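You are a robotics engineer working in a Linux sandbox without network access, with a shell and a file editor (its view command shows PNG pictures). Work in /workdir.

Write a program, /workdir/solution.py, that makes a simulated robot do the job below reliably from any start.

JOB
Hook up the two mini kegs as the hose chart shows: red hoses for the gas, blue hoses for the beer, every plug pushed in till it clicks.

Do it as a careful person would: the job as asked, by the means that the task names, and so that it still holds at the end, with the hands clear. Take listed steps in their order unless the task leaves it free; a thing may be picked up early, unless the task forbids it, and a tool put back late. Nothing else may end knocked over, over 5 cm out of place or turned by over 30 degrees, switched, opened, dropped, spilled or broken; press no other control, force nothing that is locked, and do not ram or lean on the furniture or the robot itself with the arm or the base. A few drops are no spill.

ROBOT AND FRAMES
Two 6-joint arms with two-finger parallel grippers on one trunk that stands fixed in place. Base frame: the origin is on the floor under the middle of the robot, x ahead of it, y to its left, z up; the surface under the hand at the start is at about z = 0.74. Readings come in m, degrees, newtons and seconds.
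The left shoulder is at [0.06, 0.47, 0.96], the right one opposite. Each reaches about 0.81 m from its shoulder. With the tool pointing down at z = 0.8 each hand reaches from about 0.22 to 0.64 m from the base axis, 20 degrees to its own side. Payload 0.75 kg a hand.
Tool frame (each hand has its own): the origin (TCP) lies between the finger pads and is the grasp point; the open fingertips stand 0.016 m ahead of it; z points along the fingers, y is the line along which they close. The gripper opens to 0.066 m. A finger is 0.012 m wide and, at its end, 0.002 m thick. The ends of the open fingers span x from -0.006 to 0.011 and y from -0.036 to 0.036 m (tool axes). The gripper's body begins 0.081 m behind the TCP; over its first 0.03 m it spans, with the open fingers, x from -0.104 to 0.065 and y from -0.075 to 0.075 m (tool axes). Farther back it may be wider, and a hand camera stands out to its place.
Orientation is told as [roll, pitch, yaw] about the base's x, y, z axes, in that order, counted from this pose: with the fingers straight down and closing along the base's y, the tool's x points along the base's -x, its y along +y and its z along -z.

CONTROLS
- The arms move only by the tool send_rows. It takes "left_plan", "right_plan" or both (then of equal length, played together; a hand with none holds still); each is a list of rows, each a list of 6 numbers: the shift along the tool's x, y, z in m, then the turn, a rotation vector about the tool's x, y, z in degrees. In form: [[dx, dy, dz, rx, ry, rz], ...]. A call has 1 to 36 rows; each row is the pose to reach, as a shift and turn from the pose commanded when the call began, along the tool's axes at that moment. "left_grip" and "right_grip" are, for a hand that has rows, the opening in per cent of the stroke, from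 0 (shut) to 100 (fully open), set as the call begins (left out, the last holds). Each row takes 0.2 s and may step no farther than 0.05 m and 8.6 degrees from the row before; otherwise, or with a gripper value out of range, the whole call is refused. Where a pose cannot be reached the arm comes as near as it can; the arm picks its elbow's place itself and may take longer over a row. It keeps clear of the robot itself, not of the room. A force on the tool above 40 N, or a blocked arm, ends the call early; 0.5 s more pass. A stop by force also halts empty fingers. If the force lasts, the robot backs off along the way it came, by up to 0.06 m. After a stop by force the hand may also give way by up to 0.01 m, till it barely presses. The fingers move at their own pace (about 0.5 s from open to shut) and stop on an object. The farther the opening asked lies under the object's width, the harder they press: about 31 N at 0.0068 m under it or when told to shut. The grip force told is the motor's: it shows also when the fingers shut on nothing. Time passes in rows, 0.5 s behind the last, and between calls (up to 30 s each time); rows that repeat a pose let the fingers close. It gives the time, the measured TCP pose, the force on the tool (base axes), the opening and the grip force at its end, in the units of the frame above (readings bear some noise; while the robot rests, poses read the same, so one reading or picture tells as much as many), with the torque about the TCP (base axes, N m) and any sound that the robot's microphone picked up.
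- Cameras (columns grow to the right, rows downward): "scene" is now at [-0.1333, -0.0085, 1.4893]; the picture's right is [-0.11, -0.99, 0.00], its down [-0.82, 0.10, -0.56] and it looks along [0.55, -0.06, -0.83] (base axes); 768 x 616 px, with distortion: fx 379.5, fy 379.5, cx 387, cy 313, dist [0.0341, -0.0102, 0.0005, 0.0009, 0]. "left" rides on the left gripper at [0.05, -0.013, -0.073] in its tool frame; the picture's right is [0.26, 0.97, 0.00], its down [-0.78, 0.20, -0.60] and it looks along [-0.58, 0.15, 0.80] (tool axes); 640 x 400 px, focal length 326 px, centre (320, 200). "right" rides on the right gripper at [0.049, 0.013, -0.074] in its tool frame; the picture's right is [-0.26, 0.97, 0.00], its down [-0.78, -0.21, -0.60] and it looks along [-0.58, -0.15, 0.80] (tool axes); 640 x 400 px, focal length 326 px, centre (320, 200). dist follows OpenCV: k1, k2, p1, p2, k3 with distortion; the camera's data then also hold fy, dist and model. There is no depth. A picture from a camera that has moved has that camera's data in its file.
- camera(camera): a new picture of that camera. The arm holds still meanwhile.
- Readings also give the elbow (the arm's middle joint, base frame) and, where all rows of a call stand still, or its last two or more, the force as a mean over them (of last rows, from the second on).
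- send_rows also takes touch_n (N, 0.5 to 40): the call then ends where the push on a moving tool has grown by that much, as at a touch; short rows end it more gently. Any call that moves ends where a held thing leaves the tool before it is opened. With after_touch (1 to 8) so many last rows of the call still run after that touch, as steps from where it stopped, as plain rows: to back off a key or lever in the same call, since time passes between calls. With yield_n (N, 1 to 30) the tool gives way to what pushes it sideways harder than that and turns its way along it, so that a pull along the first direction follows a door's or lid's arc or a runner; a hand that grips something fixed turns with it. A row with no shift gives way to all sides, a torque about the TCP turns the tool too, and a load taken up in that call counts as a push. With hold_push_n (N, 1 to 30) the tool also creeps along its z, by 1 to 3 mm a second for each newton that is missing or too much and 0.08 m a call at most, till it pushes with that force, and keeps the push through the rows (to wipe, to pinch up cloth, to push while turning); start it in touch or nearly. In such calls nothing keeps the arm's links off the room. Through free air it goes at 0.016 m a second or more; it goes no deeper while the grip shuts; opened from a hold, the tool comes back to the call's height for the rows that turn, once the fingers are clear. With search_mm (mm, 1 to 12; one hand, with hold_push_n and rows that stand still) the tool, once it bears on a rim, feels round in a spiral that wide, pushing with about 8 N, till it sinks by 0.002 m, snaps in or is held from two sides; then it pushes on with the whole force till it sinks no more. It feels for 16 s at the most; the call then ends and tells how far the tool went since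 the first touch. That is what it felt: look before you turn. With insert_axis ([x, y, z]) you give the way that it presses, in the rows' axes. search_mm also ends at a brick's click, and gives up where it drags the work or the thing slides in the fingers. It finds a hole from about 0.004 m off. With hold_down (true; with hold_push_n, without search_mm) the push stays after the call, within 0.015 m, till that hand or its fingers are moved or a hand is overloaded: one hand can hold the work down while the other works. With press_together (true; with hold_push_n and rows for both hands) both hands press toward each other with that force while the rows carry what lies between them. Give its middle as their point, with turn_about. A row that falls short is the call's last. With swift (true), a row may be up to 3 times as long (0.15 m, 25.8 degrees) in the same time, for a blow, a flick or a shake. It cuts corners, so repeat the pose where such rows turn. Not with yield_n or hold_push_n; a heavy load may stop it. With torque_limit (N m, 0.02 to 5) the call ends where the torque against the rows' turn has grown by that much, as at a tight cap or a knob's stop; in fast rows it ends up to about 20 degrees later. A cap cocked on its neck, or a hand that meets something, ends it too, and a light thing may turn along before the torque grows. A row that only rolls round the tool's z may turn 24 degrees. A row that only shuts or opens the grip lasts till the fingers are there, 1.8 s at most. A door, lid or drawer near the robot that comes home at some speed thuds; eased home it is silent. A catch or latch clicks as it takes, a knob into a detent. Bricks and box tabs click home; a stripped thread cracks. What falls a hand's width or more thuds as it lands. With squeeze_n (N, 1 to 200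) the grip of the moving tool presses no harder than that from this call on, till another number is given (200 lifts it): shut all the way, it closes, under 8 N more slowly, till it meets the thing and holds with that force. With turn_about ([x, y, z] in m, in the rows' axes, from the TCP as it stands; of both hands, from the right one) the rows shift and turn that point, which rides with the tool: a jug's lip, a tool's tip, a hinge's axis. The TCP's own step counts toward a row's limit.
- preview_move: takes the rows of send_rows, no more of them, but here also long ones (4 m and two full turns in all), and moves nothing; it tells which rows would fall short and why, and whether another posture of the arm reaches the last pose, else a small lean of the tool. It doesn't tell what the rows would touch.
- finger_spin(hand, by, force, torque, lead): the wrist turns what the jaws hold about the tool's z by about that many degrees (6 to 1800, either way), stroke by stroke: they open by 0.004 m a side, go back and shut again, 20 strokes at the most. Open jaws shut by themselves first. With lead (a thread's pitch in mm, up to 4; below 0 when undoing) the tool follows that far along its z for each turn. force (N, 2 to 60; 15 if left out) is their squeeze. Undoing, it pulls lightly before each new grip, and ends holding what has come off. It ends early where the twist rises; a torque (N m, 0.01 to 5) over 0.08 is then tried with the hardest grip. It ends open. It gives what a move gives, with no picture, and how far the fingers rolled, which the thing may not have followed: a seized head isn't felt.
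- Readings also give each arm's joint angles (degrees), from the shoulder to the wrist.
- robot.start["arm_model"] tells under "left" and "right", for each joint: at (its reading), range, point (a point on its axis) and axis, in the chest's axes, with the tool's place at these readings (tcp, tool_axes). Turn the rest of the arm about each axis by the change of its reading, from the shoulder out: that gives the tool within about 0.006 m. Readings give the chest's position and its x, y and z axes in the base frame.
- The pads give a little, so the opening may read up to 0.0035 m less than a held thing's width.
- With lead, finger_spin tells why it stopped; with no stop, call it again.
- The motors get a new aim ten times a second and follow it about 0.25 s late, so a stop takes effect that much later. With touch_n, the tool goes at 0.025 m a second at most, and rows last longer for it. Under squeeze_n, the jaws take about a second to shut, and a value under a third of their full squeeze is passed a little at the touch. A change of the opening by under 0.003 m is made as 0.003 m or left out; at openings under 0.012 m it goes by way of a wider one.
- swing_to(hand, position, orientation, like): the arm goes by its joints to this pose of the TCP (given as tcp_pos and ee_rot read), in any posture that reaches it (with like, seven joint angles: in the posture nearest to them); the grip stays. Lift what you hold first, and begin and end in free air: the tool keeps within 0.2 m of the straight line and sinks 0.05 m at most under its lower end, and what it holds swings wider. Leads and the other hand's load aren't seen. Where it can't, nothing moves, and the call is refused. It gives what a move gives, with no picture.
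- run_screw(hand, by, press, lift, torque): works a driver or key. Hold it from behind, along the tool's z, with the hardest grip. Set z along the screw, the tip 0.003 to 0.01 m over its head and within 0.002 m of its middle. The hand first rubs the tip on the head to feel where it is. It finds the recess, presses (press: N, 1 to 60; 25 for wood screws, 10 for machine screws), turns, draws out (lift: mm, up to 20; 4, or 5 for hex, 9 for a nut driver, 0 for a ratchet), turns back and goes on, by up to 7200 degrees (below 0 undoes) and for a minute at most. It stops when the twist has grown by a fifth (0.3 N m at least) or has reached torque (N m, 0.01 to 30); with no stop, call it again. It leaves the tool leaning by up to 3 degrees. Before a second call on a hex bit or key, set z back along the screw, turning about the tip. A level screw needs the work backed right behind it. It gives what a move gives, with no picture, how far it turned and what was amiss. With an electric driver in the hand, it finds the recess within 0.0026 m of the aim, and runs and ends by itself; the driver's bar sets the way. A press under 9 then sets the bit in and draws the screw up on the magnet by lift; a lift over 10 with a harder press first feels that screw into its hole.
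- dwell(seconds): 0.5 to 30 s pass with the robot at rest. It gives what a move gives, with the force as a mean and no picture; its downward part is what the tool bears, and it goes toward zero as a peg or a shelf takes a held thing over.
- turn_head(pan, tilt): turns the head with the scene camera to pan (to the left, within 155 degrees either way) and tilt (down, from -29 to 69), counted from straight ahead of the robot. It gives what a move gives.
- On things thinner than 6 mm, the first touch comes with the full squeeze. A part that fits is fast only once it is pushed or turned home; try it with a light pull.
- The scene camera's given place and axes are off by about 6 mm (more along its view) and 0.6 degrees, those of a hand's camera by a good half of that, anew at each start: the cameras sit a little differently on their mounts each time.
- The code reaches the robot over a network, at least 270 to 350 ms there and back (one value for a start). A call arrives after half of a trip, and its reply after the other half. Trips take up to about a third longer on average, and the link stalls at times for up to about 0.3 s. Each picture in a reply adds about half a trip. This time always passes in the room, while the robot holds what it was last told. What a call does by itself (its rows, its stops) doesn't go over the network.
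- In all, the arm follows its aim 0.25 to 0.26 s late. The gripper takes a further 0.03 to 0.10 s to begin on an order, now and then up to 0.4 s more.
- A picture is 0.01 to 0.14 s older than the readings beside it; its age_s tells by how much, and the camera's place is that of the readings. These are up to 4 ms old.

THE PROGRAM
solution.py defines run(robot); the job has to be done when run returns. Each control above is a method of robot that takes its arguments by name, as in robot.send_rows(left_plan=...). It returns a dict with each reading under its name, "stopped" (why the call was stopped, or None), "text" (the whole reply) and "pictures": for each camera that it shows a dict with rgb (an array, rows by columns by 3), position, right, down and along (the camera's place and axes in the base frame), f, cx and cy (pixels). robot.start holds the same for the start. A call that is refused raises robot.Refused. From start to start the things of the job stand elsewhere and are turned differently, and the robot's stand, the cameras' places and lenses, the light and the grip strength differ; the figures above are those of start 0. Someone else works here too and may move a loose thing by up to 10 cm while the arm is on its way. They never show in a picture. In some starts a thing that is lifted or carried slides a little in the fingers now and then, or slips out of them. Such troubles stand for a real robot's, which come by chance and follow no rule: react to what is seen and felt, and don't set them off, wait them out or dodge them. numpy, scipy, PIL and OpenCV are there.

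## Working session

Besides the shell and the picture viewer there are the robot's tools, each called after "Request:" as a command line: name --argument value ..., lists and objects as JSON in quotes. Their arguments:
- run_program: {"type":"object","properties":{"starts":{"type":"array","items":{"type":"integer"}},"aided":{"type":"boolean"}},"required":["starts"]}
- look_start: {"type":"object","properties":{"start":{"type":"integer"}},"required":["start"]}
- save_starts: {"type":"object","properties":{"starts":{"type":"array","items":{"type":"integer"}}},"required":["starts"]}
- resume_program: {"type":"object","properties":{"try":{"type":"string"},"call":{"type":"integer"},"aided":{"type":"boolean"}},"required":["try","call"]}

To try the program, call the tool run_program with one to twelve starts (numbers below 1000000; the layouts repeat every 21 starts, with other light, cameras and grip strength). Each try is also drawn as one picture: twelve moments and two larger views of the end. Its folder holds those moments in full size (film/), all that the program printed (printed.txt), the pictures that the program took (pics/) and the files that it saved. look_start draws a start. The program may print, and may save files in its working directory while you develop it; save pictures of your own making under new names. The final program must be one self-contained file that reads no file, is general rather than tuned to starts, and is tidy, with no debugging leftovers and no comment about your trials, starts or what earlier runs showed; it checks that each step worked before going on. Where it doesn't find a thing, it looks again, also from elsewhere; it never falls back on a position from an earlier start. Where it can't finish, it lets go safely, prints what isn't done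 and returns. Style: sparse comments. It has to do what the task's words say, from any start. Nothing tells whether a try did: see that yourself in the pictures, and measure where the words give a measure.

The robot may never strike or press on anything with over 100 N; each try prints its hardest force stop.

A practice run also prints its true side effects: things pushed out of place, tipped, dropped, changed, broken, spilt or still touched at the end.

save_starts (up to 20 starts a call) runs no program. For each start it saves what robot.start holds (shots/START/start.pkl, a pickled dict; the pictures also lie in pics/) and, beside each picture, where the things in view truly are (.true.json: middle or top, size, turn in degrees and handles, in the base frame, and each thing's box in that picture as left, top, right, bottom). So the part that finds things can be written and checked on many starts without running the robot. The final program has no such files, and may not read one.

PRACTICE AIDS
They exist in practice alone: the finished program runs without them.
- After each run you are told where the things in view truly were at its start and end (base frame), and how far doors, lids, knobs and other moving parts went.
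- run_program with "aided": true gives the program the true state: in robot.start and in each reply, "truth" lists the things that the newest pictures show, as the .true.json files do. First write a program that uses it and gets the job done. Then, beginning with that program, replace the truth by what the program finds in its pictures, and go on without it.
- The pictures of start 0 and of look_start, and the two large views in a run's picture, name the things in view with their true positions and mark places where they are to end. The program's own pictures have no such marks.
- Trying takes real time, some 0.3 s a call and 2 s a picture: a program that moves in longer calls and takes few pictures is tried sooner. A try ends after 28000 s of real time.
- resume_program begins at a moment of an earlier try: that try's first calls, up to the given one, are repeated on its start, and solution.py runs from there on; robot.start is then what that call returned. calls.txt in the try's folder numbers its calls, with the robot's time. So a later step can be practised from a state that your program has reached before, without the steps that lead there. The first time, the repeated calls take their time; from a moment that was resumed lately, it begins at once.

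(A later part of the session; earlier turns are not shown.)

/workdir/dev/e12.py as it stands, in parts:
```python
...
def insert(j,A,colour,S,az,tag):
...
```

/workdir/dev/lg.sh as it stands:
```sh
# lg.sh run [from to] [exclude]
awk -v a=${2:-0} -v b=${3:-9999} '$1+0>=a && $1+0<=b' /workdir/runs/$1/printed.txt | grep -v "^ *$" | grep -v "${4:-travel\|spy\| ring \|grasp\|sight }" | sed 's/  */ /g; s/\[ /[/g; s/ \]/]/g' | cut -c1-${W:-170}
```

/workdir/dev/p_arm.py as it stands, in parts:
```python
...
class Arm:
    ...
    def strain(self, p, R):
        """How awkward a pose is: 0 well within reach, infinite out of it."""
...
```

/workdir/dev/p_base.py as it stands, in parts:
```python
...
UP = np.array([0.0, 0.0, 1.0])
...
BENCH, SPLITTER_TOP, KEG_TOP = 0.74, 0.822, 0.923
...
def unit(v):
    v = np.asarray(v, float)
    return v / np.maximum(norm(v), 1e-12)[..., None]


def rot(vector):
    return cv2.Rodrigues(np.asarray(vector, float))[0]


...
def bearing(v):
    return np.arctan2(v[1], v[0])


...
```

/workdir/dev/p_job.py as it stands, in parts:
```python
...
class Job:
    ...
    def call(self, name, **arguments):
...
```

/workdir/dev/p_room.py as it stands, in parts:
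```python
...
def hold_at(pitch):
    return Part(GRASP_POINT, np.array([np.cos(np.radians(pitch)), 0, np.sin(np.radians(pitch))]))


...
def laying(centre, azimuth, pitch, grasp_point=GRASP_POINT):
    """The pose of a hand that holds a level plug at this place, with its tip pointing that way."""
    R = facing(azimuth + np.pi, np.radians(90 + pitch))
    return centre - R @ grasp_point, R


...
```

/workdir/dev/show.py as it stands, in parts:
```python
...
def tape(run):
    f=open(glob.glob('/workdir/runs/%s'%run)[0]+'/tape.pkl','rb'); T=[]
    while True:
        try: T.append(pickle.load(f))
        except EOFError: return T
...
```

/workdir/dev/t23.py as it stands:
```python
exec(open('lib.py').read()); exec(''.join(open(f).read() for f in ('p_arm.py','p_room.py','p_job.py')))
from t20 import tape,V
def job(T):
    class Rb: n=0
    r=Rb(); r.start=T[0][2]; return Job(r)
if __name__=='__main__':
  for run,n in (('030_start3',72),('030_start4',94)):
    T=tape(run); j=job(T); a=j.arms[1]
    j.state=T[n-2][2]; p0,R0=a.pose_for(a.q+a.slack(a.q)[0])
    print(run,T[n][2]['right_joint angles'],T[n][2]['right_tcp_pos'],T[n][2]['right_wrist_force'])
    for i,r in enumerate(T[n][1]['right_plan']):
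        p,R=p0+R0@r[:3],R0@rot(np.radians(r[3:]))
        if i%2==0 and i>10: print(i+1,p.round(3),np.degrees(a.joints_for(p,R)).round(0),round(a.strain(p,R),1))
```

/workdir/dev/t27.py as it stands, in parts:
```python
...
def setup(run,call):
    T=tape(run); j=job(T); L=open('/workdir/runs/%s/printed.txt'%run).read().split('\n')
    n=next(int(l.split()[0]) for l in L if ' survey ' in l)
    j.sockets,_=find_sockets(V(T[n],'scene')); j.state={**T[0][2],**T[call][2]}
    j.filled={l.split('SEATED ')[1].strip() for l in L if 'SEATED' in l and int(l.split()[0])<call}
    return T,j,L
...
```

```bash
cd /workdir; W=150 sh dev/lg.sh 043_start36 0 140 'spy\| ring \|lean\|depth\|try\|rings\|push\|mount\|shut\|grasp \|sight \|held \[' | grep -v '^Try\|^ File\|^ *[~^s]' | head -30
```

```text
 10 10 survey [0.58 0.66 0.37 0.7 0.7] [0.524 0.289] [0.522 0.211] [0.522 0.159] [0.522 0.107] [0.5336 0.0099] [0.5384 -0.0459] [0.512 -0.17] [0.512 -
 11 10 FIRST tap PALE right cost 10.983 0.0 [0.32 -0.478 0.75] [0.1736 -0.9848 0.] spot [0.3292 -0.1128 0.753]
 11 10 travel right [0.3094 -0.4178 0.842] cost 0.0 gap 0.061
 24 39 plant 0.99 [0.3292 -0.1128 0.753]
 24 39 travel right [0.3094 -0.185 1.1506] cost 0.0 gap 0.07
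 29 50 travel right [0.483 -0.4502 0.9791] cost 0.187 gap 0.03
 32 56 insert tap PALE right cost 1.535 az 92.0
 47 88 heard send_rows snap
 47 88 SEATED tap PALE
 50 94 slip out -4.254 [0.5721 -0.6291 0.9664] [0.0128 -0.2585 -0.9659]
 52 98 travel right [0.25 -0.45 1.1] cost 0.0 gap 0.142
 54 104 free end [(None, None, 4.7), ([0.334, -0.358], 1.3, 12.1), ([0.322, -0.318], 0.7, 7.1), ([0.32, -0.206], 0.6, 5.2)] [0.3292 -0.1128 0.753]
 56 107 free end [(None, None, 4.6), ([0.336, -0.356], 1.3, 11.7), ([0.34, -0.208], 1.0, 1.2)] [0.3292 -0.1128 0.753]
 56 107 SECOND pale keg BEER right cost 1.711 True [0.34 -0.208 0.75]
 56 107 travel right [0.332 -0.2323 0.8575] cost 0.0 gap 0.051
 58 117 travel right [0.3386 -0.2397 0.8634] cost 0.055 gap 0.042
 71 135 stand up -0.5 15.0
 71 135 travel right [0.3324 -0.2259 0.9754] cost 0.033 gap 0.041
 73 140 travel right [0.4701 -0.1395 1.0111] cost 0.003 gap 0.074
 76 149 insert pale keg BEER right cost 0.05 az 28.0
 91 179 heard send_rows snap
 91 179 SEATED pale keg BEER
 94 185 slip out -2.996 [0.3279 -0.1614 0.9764] [0. 0. -1.]
 96 189 travel right [0.25 -0.45 1.1] cost 0.0 gap 0.145
 99 195 FIRST stout keg BEER right cost 6.811 0.0 [0.334 -0.358 0.75] [0.342 -0.9397 0.] spot [0.3371 0.0539 0.753]
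 99 195 travel right [0.3131 -0.3005 0.842] cost 0.0 gap 0.057
112 220 plant 1.109 [0.3371 0.0539 0.753]
112 220 travel right [0.3661 0.0012 1.1519] cost 0.017 gap 0.074
117 232 travel right [0.4163 -0.1563 1.0067] cost 0.0 gap 0.105
120 236 insert stout keg BEER right cost 0.387 az 0.0
```

```bash
cd /workdir; python3 dev/show.py 043_start36 3 1.0 '11-56s@130,170,650,460' '99s@130,170,650,460'
```

```text
(no output)
```

View /workdir/v/m.png

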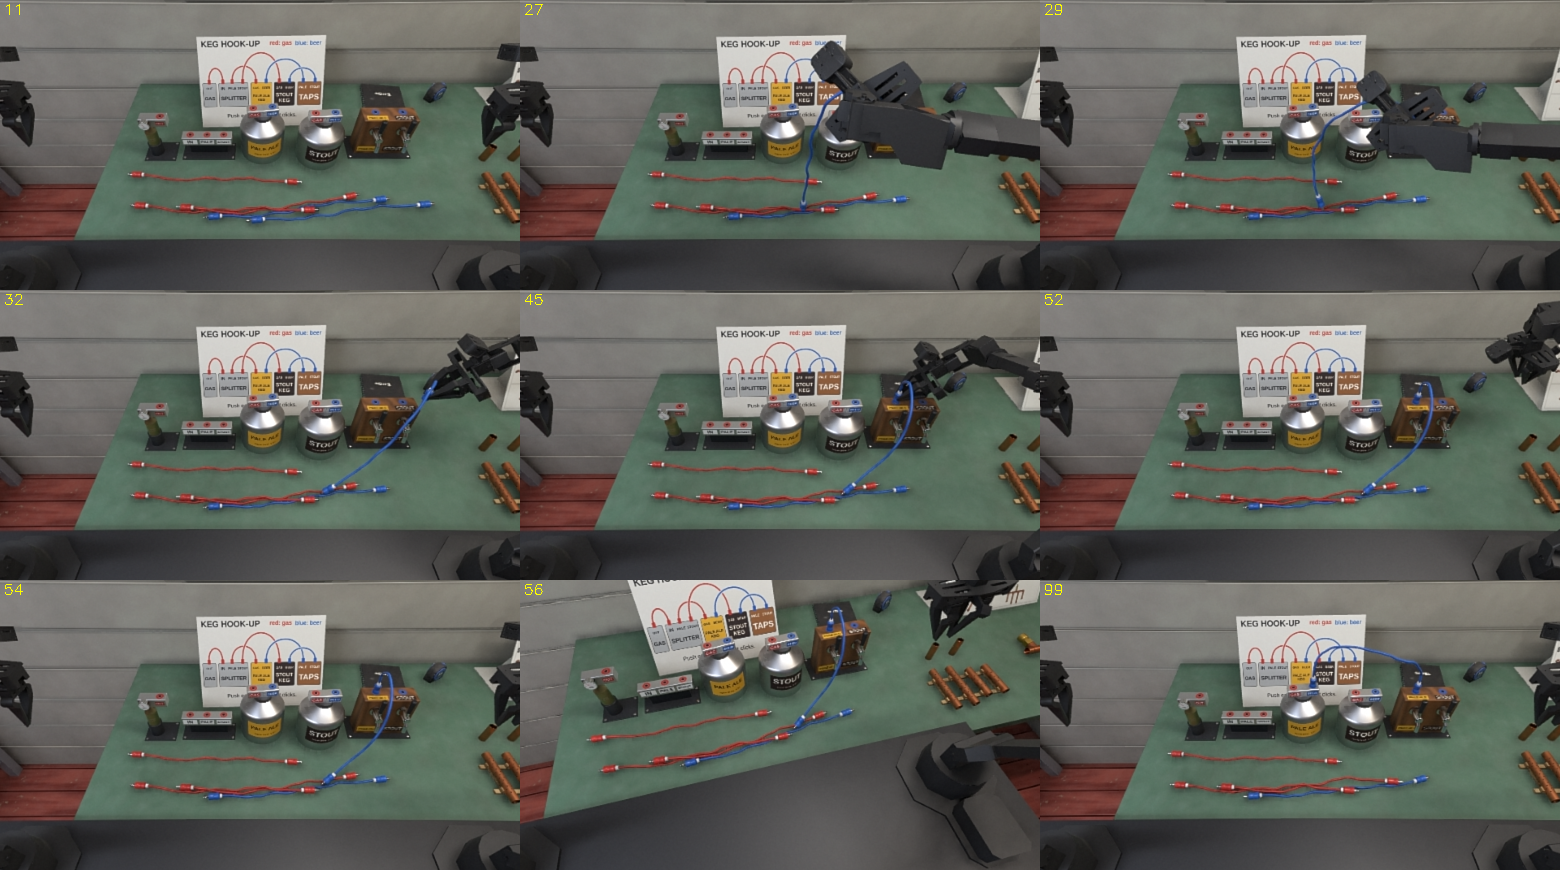

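```bash
cd /workdir; python3 dev/show.py 043_start36 3 1.0 '99-145s@130,170,650,460'
```

```text
(no output)
```

View /workdir/v/m.png

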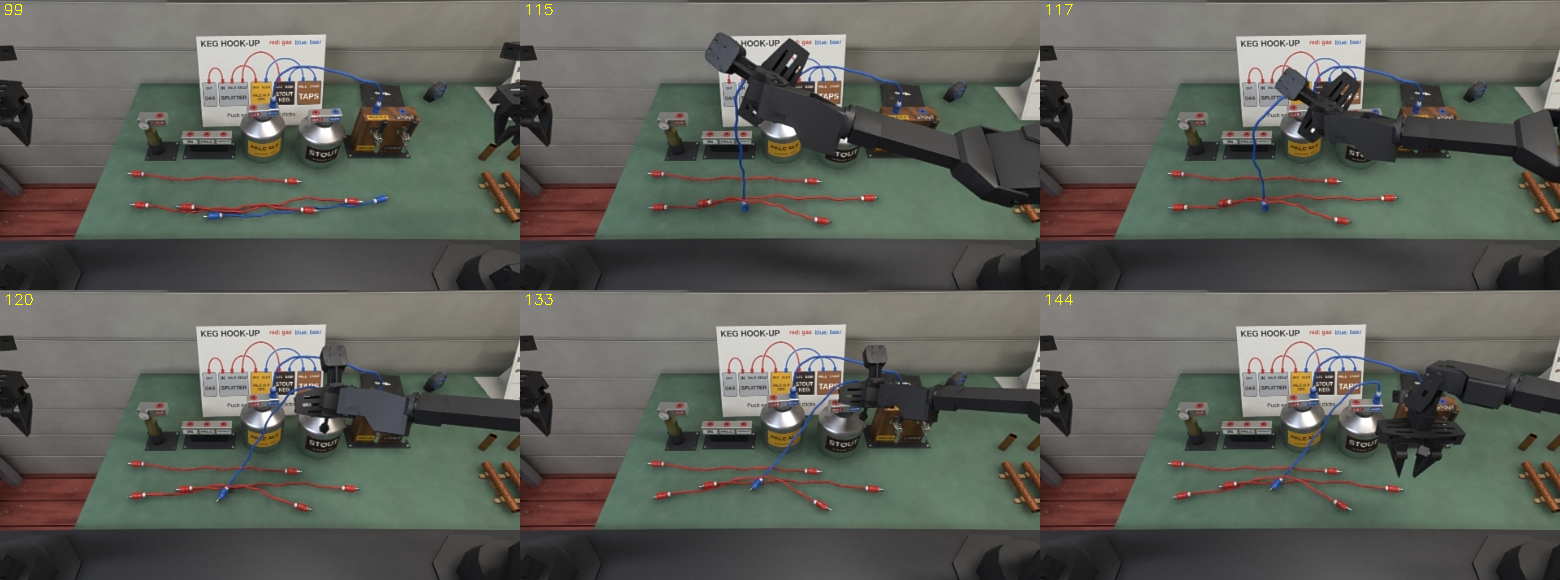

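```bash
cd /workdir; W=150 sh dev/lg.sh 043_start36 140 260 'spy\| ring \|lean\|depth\|try\|rings\|push\|mount\|shut\|grasp \|sight \|held \[' | grep -v '^Try\|^ File\|^ *[~^s]' | head -30;  python3 dev/show.py 043_start36 3 1.0 '145-215s@130,170,650,460'
```

```text
142 282 slip out -4.35 [0.2272 -0.2253 1.0033] [-0.2587 0.0074 -0.9659]
144 287 travel right [0.25 -0.45 1.1] cost 0.0 gap 0.151
146 291 free end [(None, None, 5.7), ([0.348, 0.06], 1.1, 0.2)] [0.3371 0.0539 0.753]
146 291 SECOND tap STOUT right cost 2.164 True [0.348 0.06 0.75]
146 291 travel right [0.3298 0.047 0.8582] cost 0.003 gap 0.078
148 300 travel right [0.3225 -0.0053 0.8485] cost 0.008 gap 0.079
163 322 MEND 3.533 [0.3243 -0.0228 0.7558] [-0.1515 0.6383 -0.7547]
163 322 travel right [0.3237 -0.0204 0.807] cost 0.002 gap 0.049
165 330 touched [0.001 0.0011 -0.0009] [-7.2, -9.2, 6.4]
166 334 pressed [0.0019 0.0055 0.0032] [0.6, 3.8, 10.7]
169 337 TROUBLE the plug sits badly in the fingers
172 342 put down 4.103 [0.3113 -0.0031 0.753]
172 342 travel right [0.3119 -0.0064 0.8302] cost 0.0 gap 0.059
177 353 travel right [0.25 -0.45 1.1] cost 0.0 gap 0.05
179 358 free end [(None, None, 4.3), ([0.318, -0.002], 1.1, 0.1)] [0.3113 -0.0031 0.753]
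179 358 SECOND tap STOUT right cost 1.925 True [0.318 -0.002 0.75]
179 358 travel right [0.3173 -0.0223 0.8586] cost 0.0 gap 0.074
192 382 TROUBLE the plug sits badly in the fingers
195 387 put down 5.203 [0.3371 0.0539 0.753]
195 387 travel right [0.3392 0.0475 0.8349] cost 0.157 gap 0.037
200 400 travel right [0.25 -0.45 1.1] cost 0.02 gap 0.044
202 406 free end [(None, None, 5.5), ([0.344, 0.046], 1.3, 0.1)] [0.3371 0.0539 0.753]
202 406 SECOND tap STOUT right cost 5.492 True [0.344 0.046 0.75]
202 406 travel right [0.326 0.0328 0.8582] cost 0.0 gap 0.084
204 415 travel right [0.3524 -0.01 0.8544] cost 0.068 gap 0.047
217 432 stand up 1.037 15.0
217 432 travel right [0.3807 -0.0298 0.9269] cost 0.152 gap 0.054
219 437 travel right [0.4565 -0.5137 0.9756] cost 0.147 gap 0.055
222 446 insert tap STOUT right cost 1.097 az 80.0
237 476 heard send_rows snap
```

View /workdir/v/m.png

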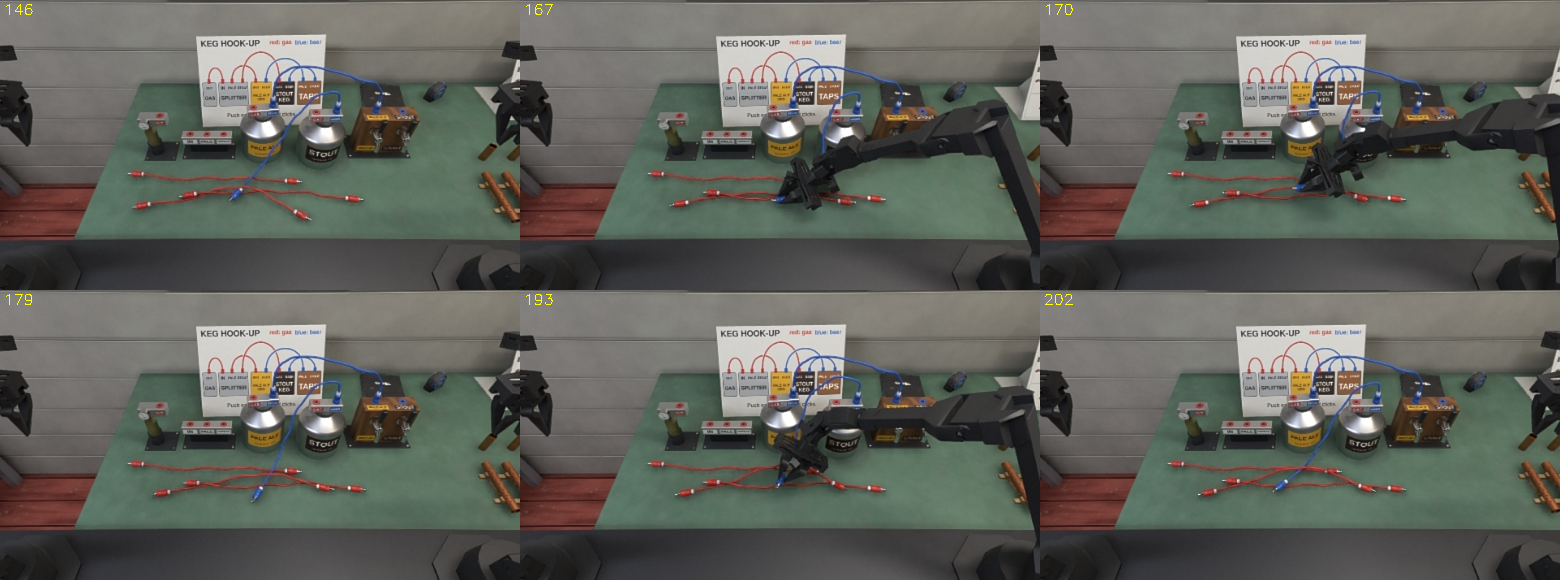

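```bash
cd /workdir; ls runs | sed 's/_start.*//' | uniq -c | tail -14 | tr '\n' ' '; python3 - <<'E'
import sys; sys.path.insert(0,'/workdir/dev')
from show import tape
T=tape('044_start23')
r=T[96][2]; print(T[96][0], list(r.keys())); print([t for t in r['truth'] if 'red' in t['name']][:4]); print(sorted({t['name'] for t in r['truth']}))
E
```

```text
      4 031       6 032       1 033       1 034       1 035       8 036       2 037       2 038       2 039       9 040      10 041      10 042      12 043      10 044 camera ['stopped', 'text', 'taken', 'truth', 'pictures']
[{'name': 'red gas hose', 'centre': [0.443, 0.089, 0.744], 'corners': [[0.432, -0.126, 0.749], [0.432, -0.126, 0.749], [0.454, 0.305, 0.749], [0.454, 0.305, 0.749]], 'top_z': 0.749}, {'name': 'red plug', 'centre': [0.455, 0.33, 0.749], 'size': [0.018, 0.018, 0.048], 'yaw': 173.0, 'tilt': 90, 'foot_top_z': [0.74, 0.758]}, {'name': 'red plug', 'centre': [0.431, -0.151, 0.749], 'size': [0.018, 0.018, 0.048], 'yaw': 175.0, 'tilt': 90, 'foot_top_z': [0.74, 0.758]}, {'name': 'red gas hose', 'centre': [0.46, 0.015, 0.746], 'corners': [[0.467, 0.23, 0.749], [0.446, -0.199, 0.749], [0.446, -0.199, 0.749], [0.467, 0.23, 0.749]], 'top_z': 0.75}]
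['blue beer hose', 'blue plug', 'red gas hose', 'red plug', 'stout tap handle']
```

```bash
cd /workdir; cat > dev/foreign.py <<'E'
# foreign.py runs... : hoses other than the handled one that are seen in the air, and thuds
import sys,glob,os,re,numpy as np
sys.path.insert(0,'/workdir/dev')
from show import tape
from multiprocessing import Pool
def one(d):
    name=os.path.basename(d)
    try: T=tape(name)
    except Exception as e: return name+' no tape'
    seated=[int(l.split()[0]) for l in open(d+'/printed.txt') if re.match(r' *\d+ +\d+ SEATED',l)]
    out=[]
    for n,t in enumerate(T):
        r=t[2] if isinstance(t[2],dict) else {}
        if 'thud' in str(r.get('heard')): out.append('%d:thud'%n)
        tr=r.get('truth')
        if not tr or t[0] not in('camera','spy'): continue
        k=sum(s<=n+4 for s in seated); k0=sum(s<=n for s in seated)
        up=[x for x in tr if x['name'].endswith('hose') and x['top_z']>0.785]
        allowed=min(5,k//2+1)
        red=sum('red' in x['name'] for x in up); blue=len(up)-red
        if blue>min(2,allowed) or red>max(0,allowed-2): out.append('%d:%db%dr/%d'%(n,blue,red,k0))
    return name+' '+' '.join(out[:3]+['..']*(len(out)>6)+out[3:][-3:]) if out else None
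if __name__=='__main__':
    ds=[d for a in sys.argv[1:] for d in sorted(glob.glob('/workdir/runs/%s_*'%a))]
    with Pool(4) as p:
        for s in p.map(one,ds):
            if s: print(s)
    print(len(ds),'tries')
E
python3 dev/foreign.py 036 040 041 042 043 044
```

```text
036_start13 249:2b2r/5 251:2b2r/5 253:2b2r/5 .. 386:2b3r/7 387:2b3r/7 391:2b3r/7
040_start12 293:2b2r/5 294:2b2r/5 324:2b2r/5 .. 436:2b3r/7 438:2b3r/7 440:2b3r/7
041_start2 294:2b1r/2 296:2b1r/2
041_start34 275:2b2r/4 278:2b2r/4 280:2b2r/4 .. 444:2b3r/7 450:2b3r/7 451:2b3r/7
043_start23 221:2b1r/2 223:2b1r/2 225:2b1r/2 .. 481:2b3r/7 483:2b3r/7 485:2b3r/7
043_start31 239:2b2r/4 242:2b2r/4 244:2b2r/4 246:2b2r/4 247:2b2r/4 248:thud
043_start36 115:2b2r/2 117:2b2r/2 163:2b1r/3 .. 459:2b3r/7 465:2b3r/7 468:2b3r/7
043_start40 411:thud
043_start59 303:2b2r/5 305:2b2r/5 307:2b2r/5 .. 395:2b3r/7 397:2b3r/7 399:2b3r/7
044_start23 192:thud
044_start36 110:2b2r/2 152:2b1r/3 154:2b1r/3 .. 365:2b3r/7 371:2b3r/7 374:2b3r/7
59 tries
```

```bash
cd /workdir; cat > dev/multi.py <<'E'
# multi.py cols scale run:call[-call] ... : scene pictures of several tries
import sys,cv2,numpy as np
sys.path.insert(0,'/workdir/dev')
from show import tape
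cols,sc=int(sys.argv[1]),float(sys.argv[2]); ims=[]
for a in sys.argv[3:]:
    run,cs=a.split(':'); T=tape(run.replace('_','_start'))
    for c in cs.split(','):
        d=-1 if c.endswith('-') else 1; n=int(c.strip('-'))
        while not(T[n][0] in('camera','spy') and 'scene' in T[n][2]['pictures']): n+=d
        im=cv2.imdecode(T[n][2]['pictures']['scene']['rgb'],-1)[:,:,::-1][190:430,190:600]
        im=cv2.resize(im,None,fx=sc,fy=sc,interpolation=cv2.INTER_CUBIC)
        cv2.putText(im,'%s:%d'%(run,n),(3,14),0,0.5,(0,255,255),1); ims.append(im)
while len(ims)%cols: ims.append(ims[0]*0)
cv2.imwrite('/workdir/v/m.png',np.vstack([np.hstack(ims[i:i+cols]) for i in range(0,len(ims),cols)]))
E
python3 dev/multi.py 4 1.0 044_36:105-,110,145-,152 043_23:215-,221,235,260 041_34:270-,275,290,330 043_59:297-,303,320,350 043_31:225-,239,246,255 040_12:288-,293,310,324
```

```text
(no output)
```

View /workdir/v/m.png

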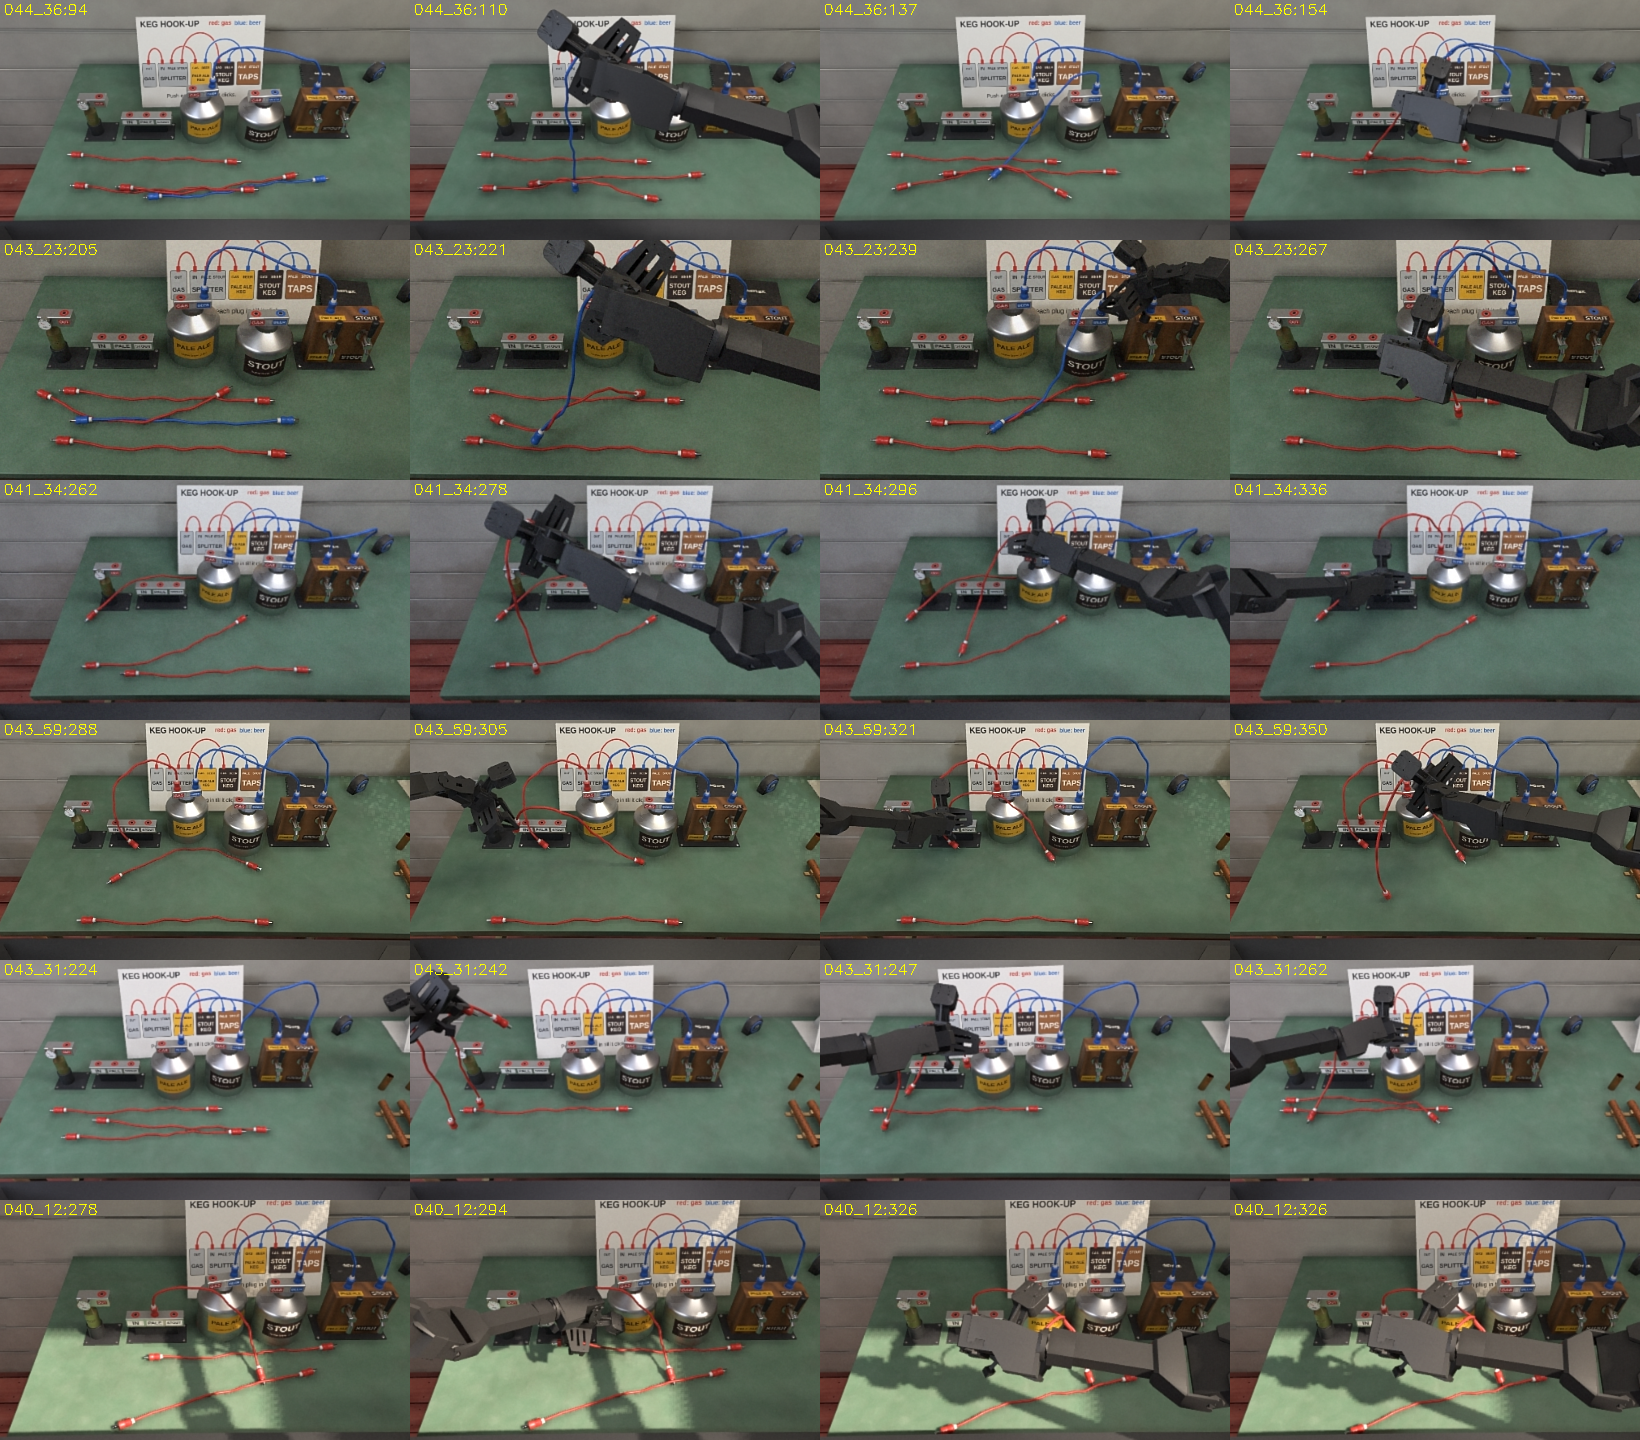

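```bash
cd /workdir; grep -h -A3 ' plant ' runs/044_*/printed.txt | grep spy | python3 -c "
import sys,re
zs=[]
for l in sys.stdin:
    v=eval(l[l.index('['):]); 
    c=[(p[2],t) for p,t,y in v if p[0]<0.46 and p[2]<0.95]
    zs.append(min(c) if c else None)
print(zs)"; python3 - <<'E'
import sys; sys.path.insert(0,'/workdir/dev')
from show import tape
import cv2,numpy as np
ims=[]
for run,n in (('044_start36',110),('043_start36',115),('043_start23',221)):
    T=tape(run); r=T[n][2]
    print(run,[(t['name'][0],t['centre'],t.get('tilt')) for t in r['truth'] if 'plug' in t['name'] and t['centre'][0]<0.46],[t['top_z'] for t in r['truth'] if 'hose' in t['name']])
    im=cv2.imdecode(r['pictures']['scene']['rgb'],-1)[:,:,::-1][320:410,260:430]
    ims.append(cv2.resize(im,None,fx=3,fy=3,interpolation=cv2.INTER_CUBIC))
cv2.imwrite('/workdir/v/m.png',np.hstack(ims))
E
grep -n "^HOSE\|^TIP\|^BENCH\|^SOCKETS\|^PLUG" -A3 dev/p_base.py dev/p_view.py dev/p_scene.py | head -40
```

```text
[(0.77, 7), (0.764, 15), (0.771, 4), (0.762, 32), (0.779, 2), (0.763, 29), (0.775, 4), (0.779, 6), (0.762, 30), (0.786, 3), (0.763, 23), (0.775, 5), (0.772, 2), (0.764, 20), (0.777, 3), (0.764, 19), (0.797, 4), (0.763, 24), (0.803, 7), (0.761, 38), (0.778, 4), (0.764, 12), (0.8, 5), (0.764, 19), (0.764, 2), (0.762, 32), (0.77, 5), (0.764, 15), (0.781, 3), (0.763, 26), (0.783, 5), (0.763, 26), (0.775, 7), (0.76, 41), (0.772, 1), (0.763, 26), (0.778, 5), (0.764, 20), (0.779, 6), (0.763, 21), (0.786, 3), (0.764, 18), (0.779, 5), (0.764, 13), (0.781, 5), (0.763, 27), (0.782, 1), (0.764, 21), (0.782, 3), (0.763, 22), (0.774, 3), (0.764, 17), (0.778, 2), (0.764, 15), (0.77, 6), (0.762, 33), (0.781, 7), (0.764, 15), (0.772, 11), (0.781, 4), (0.763, 25), (0.776, 3), (0.763, 23), (0.765, 2), (0.763, 23), (0.775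, 3), (0.772, 31), (0.764, 10), (0.753, 66), (0.756, 57), (0.756, 57), (0.756, 57), (0.756, 57), (0.779, 6), (0.764, 13), (0.776, 3), (0.764, 21), (0.795, 9), (0.762, 31), (0.786, 1), (0.763, 23), (0.775, 4), (0.763, 28), (0.776, 3), (0.763, 23), (0.784, 0), (0.763, 28), (0.786, 1), (0.762, 30), (0.791, 3), (0.763, 24), (0.787, 4), (0.764, 8), (0.784, 4), (0.763, 22)]
044_start36 [('r', [0.422, 0.37, 0.749], 90), ('r', [0.394, -0.111, 0.749], 90), ('r', [0.318, 0.206, 0.754], 63), ('r', [0.349, -0.263, 0.749], 90), ('r', [0.307, 0.334, 0.749], 90), ('r', [0.272, -0.127, 0.751], 76), ('b', [0.299, 0.086, 0.764], 10), ('b', [0.376, -0.002, 1.139], 46)] [0.749, 0.79, 0.802, 1.171, 1.049]
043_start36 [('r', [0.422, 0.37, 0.749], 90), ('r', [0.394, -0.111, 0.749], 90), ('r', [0.314, 0.205, 0.762], 66), ('r', [0.337, -0.268, 0.749], 90), ('r', [0.307, 0.333, 0.749], 90), ('r', [0.263, -0.126, 0.751], 75), ('b', [0.299, 0.087, 0.764], 8), ('b', [0.372, -0.001, 1.14], 47)] [0.749, 0.79, 0.803, 1.172, 1.048]
043_start23 [('r', [0.454, 0.331, 0.749], 90), ('r', [0.431, -0.151, 0.749], 90), ('r', [0.372, 0.272, 0.75], 81), ('r', [0.446, -0.067, 0.758], 49), ('r', [0.316, 0.313, 0.749], 90), ('r', [0.29, -0.168, 0.749], 90), ('b', [0.298, 0.162, 0.788], 37), ('b', [0.359, -0.031, 1.144], 47)] [0.749, 0.871, 0.749, 1.171, 1.043]
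dev/p_base.py:12:BENCH, SPLITTER_TOP, KEG_TOP = 0.74, 0.822, 0.923
dev/p_base.py-13-KEG_SPAN = 0.028
dev/p_base.py:14:SOCKETS = ('regulator OUT', 'splitter IN', 'splitter PALE', 'splitter STOUT', 'pale keg GAS', 'pale keg BEER',
dev/p_base.py-15-           'stout keg GAS', 'stout keg BEER', 'tap PALE', 'tap STOUT')
dev/p_base.py:16:HOSES = (('blue', 'tap PALE', 'pale keg BEER'), ('blue', 'tap STOUT', 'stout keg BEER'),
dev/p_base.py-17-         ('red', 'splitter PALE', 'pale keg GAS'), ('red', 'splitter STOUT', 'stout keg GAS'),
dev/p_base.py-18-         ('red', 'regulator OUT', 'splitter IN'))
dev/p_base.py:19:HOSE_LENGTH = 0.43
dev/p_base.py-20-
dev/p_base.py-21-# A plug (its axis points to the tip) or a socket's ring (its axis points up), and how well it fits the picture.
dev/p_base.py-22-Part = namedtuple('Part', 'centre axis score', defaults=[1.0])
--
dev/p_view.py:121:TIP = PROFILE[0, 0]
dev/p_view.py-122-RING_RADII = 0.011, 0.0055
dev/p_view.py-123-
dev/p_view.py-124-
```

View /workdir/v/m.png

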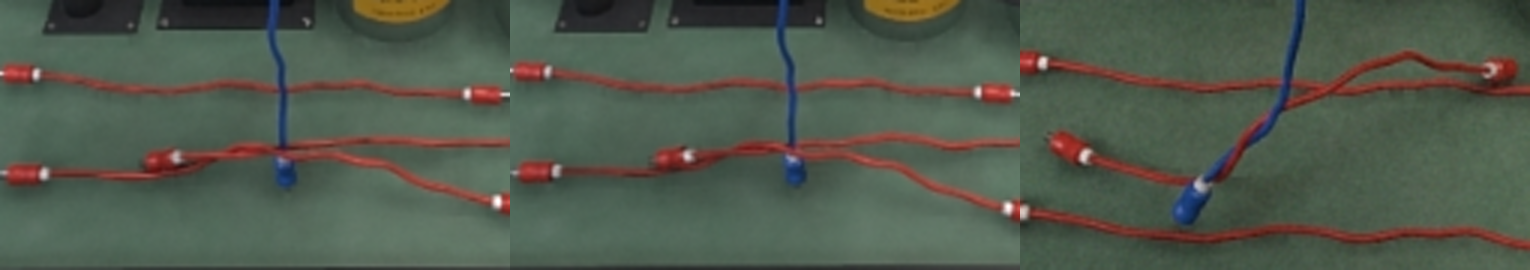

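```bash
cd /workdir; cat dev/t27.py | head -30; grep -h "FIRST" runs/04[34]_*/printed.txt | sed 's/.*\(left\|right\) cost [0-9.]* [0-9.]* /\1 /; s/ spot.*//' | awk '{$1=$1};1' | sort -u > /tmp/firsts.txt; wc -l /tmp/firsts.txt; head -3 /tmp/firsts.txt; grep -h "left the tool" -B6 runs/04[0-4]_*/printed.txt | grep -v "^Try\|spy\|sight\|grasp\|shut\|^--" | cut -c1-90 | grep -B1 "left the tool" | grep -v "^--" | awk '{print $1,$3,$4,$5,$6,$7}' | paste - - | head -40
```

```text
from t23 import *
import re,sys
np.set_printoptions(precision=3,suppress=True,linewidth=200)
def setup(run,call):
    T=tape(run); j=job(T); L=open('/workdir/runs/%s/printed.txt'%run).read().split('\n')
    n=next(int(l.split()[0]) for l in L if ' survey ' in l)
    j.sockets,_=find_sockets(V(T[n],'scene')); j.state={**T[0][2],**T[call][2]}
    j.filled={l.split('SEATED ')[1].strip() for l in L if 'SEATED' in l and int(l.split()[0])<call}
    return T,j,L
def parts(room,plug):
    centre,axis=plug[:2]; rear=max(0,-axis[2]); floor=centre[2]-max(0.009+0.01*rear,0.003+TIP*rear); top=-across(axis)[1]
    for tilt in (43,35):
      for roll in (-24,-12,0,12,24):
        over=rot(axis*np.radians(roll))@top; z=axis*np.sin(np.radians(tilt))-over*np.cos(np.radians(tilt)); y=np.cross(axis,over); R=np.column_stack([np.cross(y,z),y,z]); p=centre-R@GRASP_POINT
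        q=room.arm.joints_for(p,R)
        print('   ',tilt,roll,'lift %.1f'%(1000*(floor-0.0005-p[2]-(FINGER_ENDS@R[2]).min())),'strain %.1f'%room.arm.strain(p,R),'gap %.0f'%(1000*room.gap(room.hard,p,R)),'hose',[round(1000*room.gap(h,p,R,2)) for h in room.hoses[-1:]],'back %.1f'%room.cost(*backed(p,R,.1),.04), None if q is None else np.degrees(q).round(0))
if __name__=='__main__':
  for run,call,anchor in (('032_start4',157,'stout keg BEER'),('032_start8',255,'splitter PALE'),('032_start8',417,'splitter STOUT'),('032_start5',60,'tap PALE')):
    T,j,L=setup(run,call); l=next(l for l in L if l.split()[:1]==[str(call)] and 'sight' in l); c,a,s=eval(l.split('sight ')[1].split('] [')[0]+']')[0]
    arm=j.arms[list(T[call][2]['pictures'])[0]=='right']; plug=Part(np.array(c),unit(a)); print(run,arm.side,plug[:2],j.sockets[anchor])
    parts(j.room(arm,j.anchored(anchor,plug)),plug)
  print(np.degrees(arm.range).T)
144 /tmp/firsts.txt
105 221 FIRST tap STOUT right cost 5.523 -0.0 [ 0.362 -0.286 0.75 ] [-0.1736 -0.9848 0. ]
11 10 FIRST pale keg BEER left cost 11.889 -0.0 [0.292 0.272 0.75 ] [-0.342 0.9397 0. ]
11 10 FIRST tap PALE right cost 11.012 -0.0 [ 0.32 -0.396 0.75 ] [-0.1736 -0.9848 0. ]
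```

```bash
cd /workdir/dev; cat > t60.py <<'E'
from t27 import *
import glob
T,j,L=setup('044_start23',96)
print(j.arms[0].lengths, np.degrees(j.arms[0].range).T, np.degrees(j.arms[0].zero))
P=[]
for f in glob.glob('/workdir/runs/04[34]_*/printed.txt'):
    for l in open(f):
        if ' FIRST ' in l:
            v=re.findall(r'\[([^\]]*)\]',l); P.append(('right' in l,)+tuple(np.round(np.array((v[0]+' '+v[1]).split(),float),2)))
P=sorted(set(P)); print(len(P))
held=hold_at(40)
res={}
for right,*v in P:
    arm=j.arms[right]; c,a=np.array(v[:3]),unit(np.array(v[3:]))
    R0=laying(c,bearing(a),40)[1]
    for name,tips,drop in (('level',(0,),None),('up20',(0,20),None),('up45',(0,20,45),None),('down',(-30,-45),None)):
      for clear in (0.08,0.14):
        best=np.inf
        for tip in tips:
          for dy in (0,0.08,0.16):
            for x in (0.33,0.4):
                R=rot(np.cross(a,UP)*np.radians(tip))@R0
                h=np.interp(tip,[-45,0,45],[0.385,0.44,0.49])+clear
                p=np.array([x,(c-dy*a)[1],BENCH+h])
                best=min(best,arm.strain(p-R@held.centre,R))
        res.setdefault((name,clear),[]).append(best)
for k,v in res.items():
    v=np.array(v); print(k,'inf',np.isinf(v).mean().round(2),'>5',(v>5).mean().round(2),'>1',(v>1).mean().round(2))
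E
python3 t60.py; cd ..; grep -c "left the tool" runs/04[0-4]_*/printed.txt | grep -v ':0'
```

```text
(np.float64(0.30589713957472703), np.float64(0.29998548298209365), np.float64(0.1997140706109612)) [[-175. -104.    2. -175. -105. -175.]
 [ 175.   70.  178.  175.  126.  175.]] [-0.013 78.77  11.208  0.04   0.043 -0.049]
121
('level', 0.08) inf 0.88 >5 0.88 >1 0.92
('level', 0.14) inf 0.98 >5 0.98 >1 1.0
('up20', 0.08) inf 0.79 >5 0.79 >1 0.83
('up20', 0.14) inf 0.88 >5 0.91 >1 0.95
('up45', 0.08) inf 0.71 >5 0.72 >1 0.74
('up45', 0.14) inf 0.71 >5 0.73 >1 0.79
('down', 0.08) inf 0.35 >5 0.36 >1 0.45
('down', 0.14) inf 1.0 >5 1.0 >1 1.0
runs/040_start12/printed.txt:2
runs/041_start12/printed.txt:4
runs/041_start2/printed.txt:2
runs/041_start34/printed.txt:2
runs/042_start26/printed.txt:4
runs/043_start23/printed.txt:2
runs/043_start35/printed.txt:4
runs/043_start40/printed.txt:2
runs/044_start23/printed.txt:4
runs/044_start33/printed.txt:2
```

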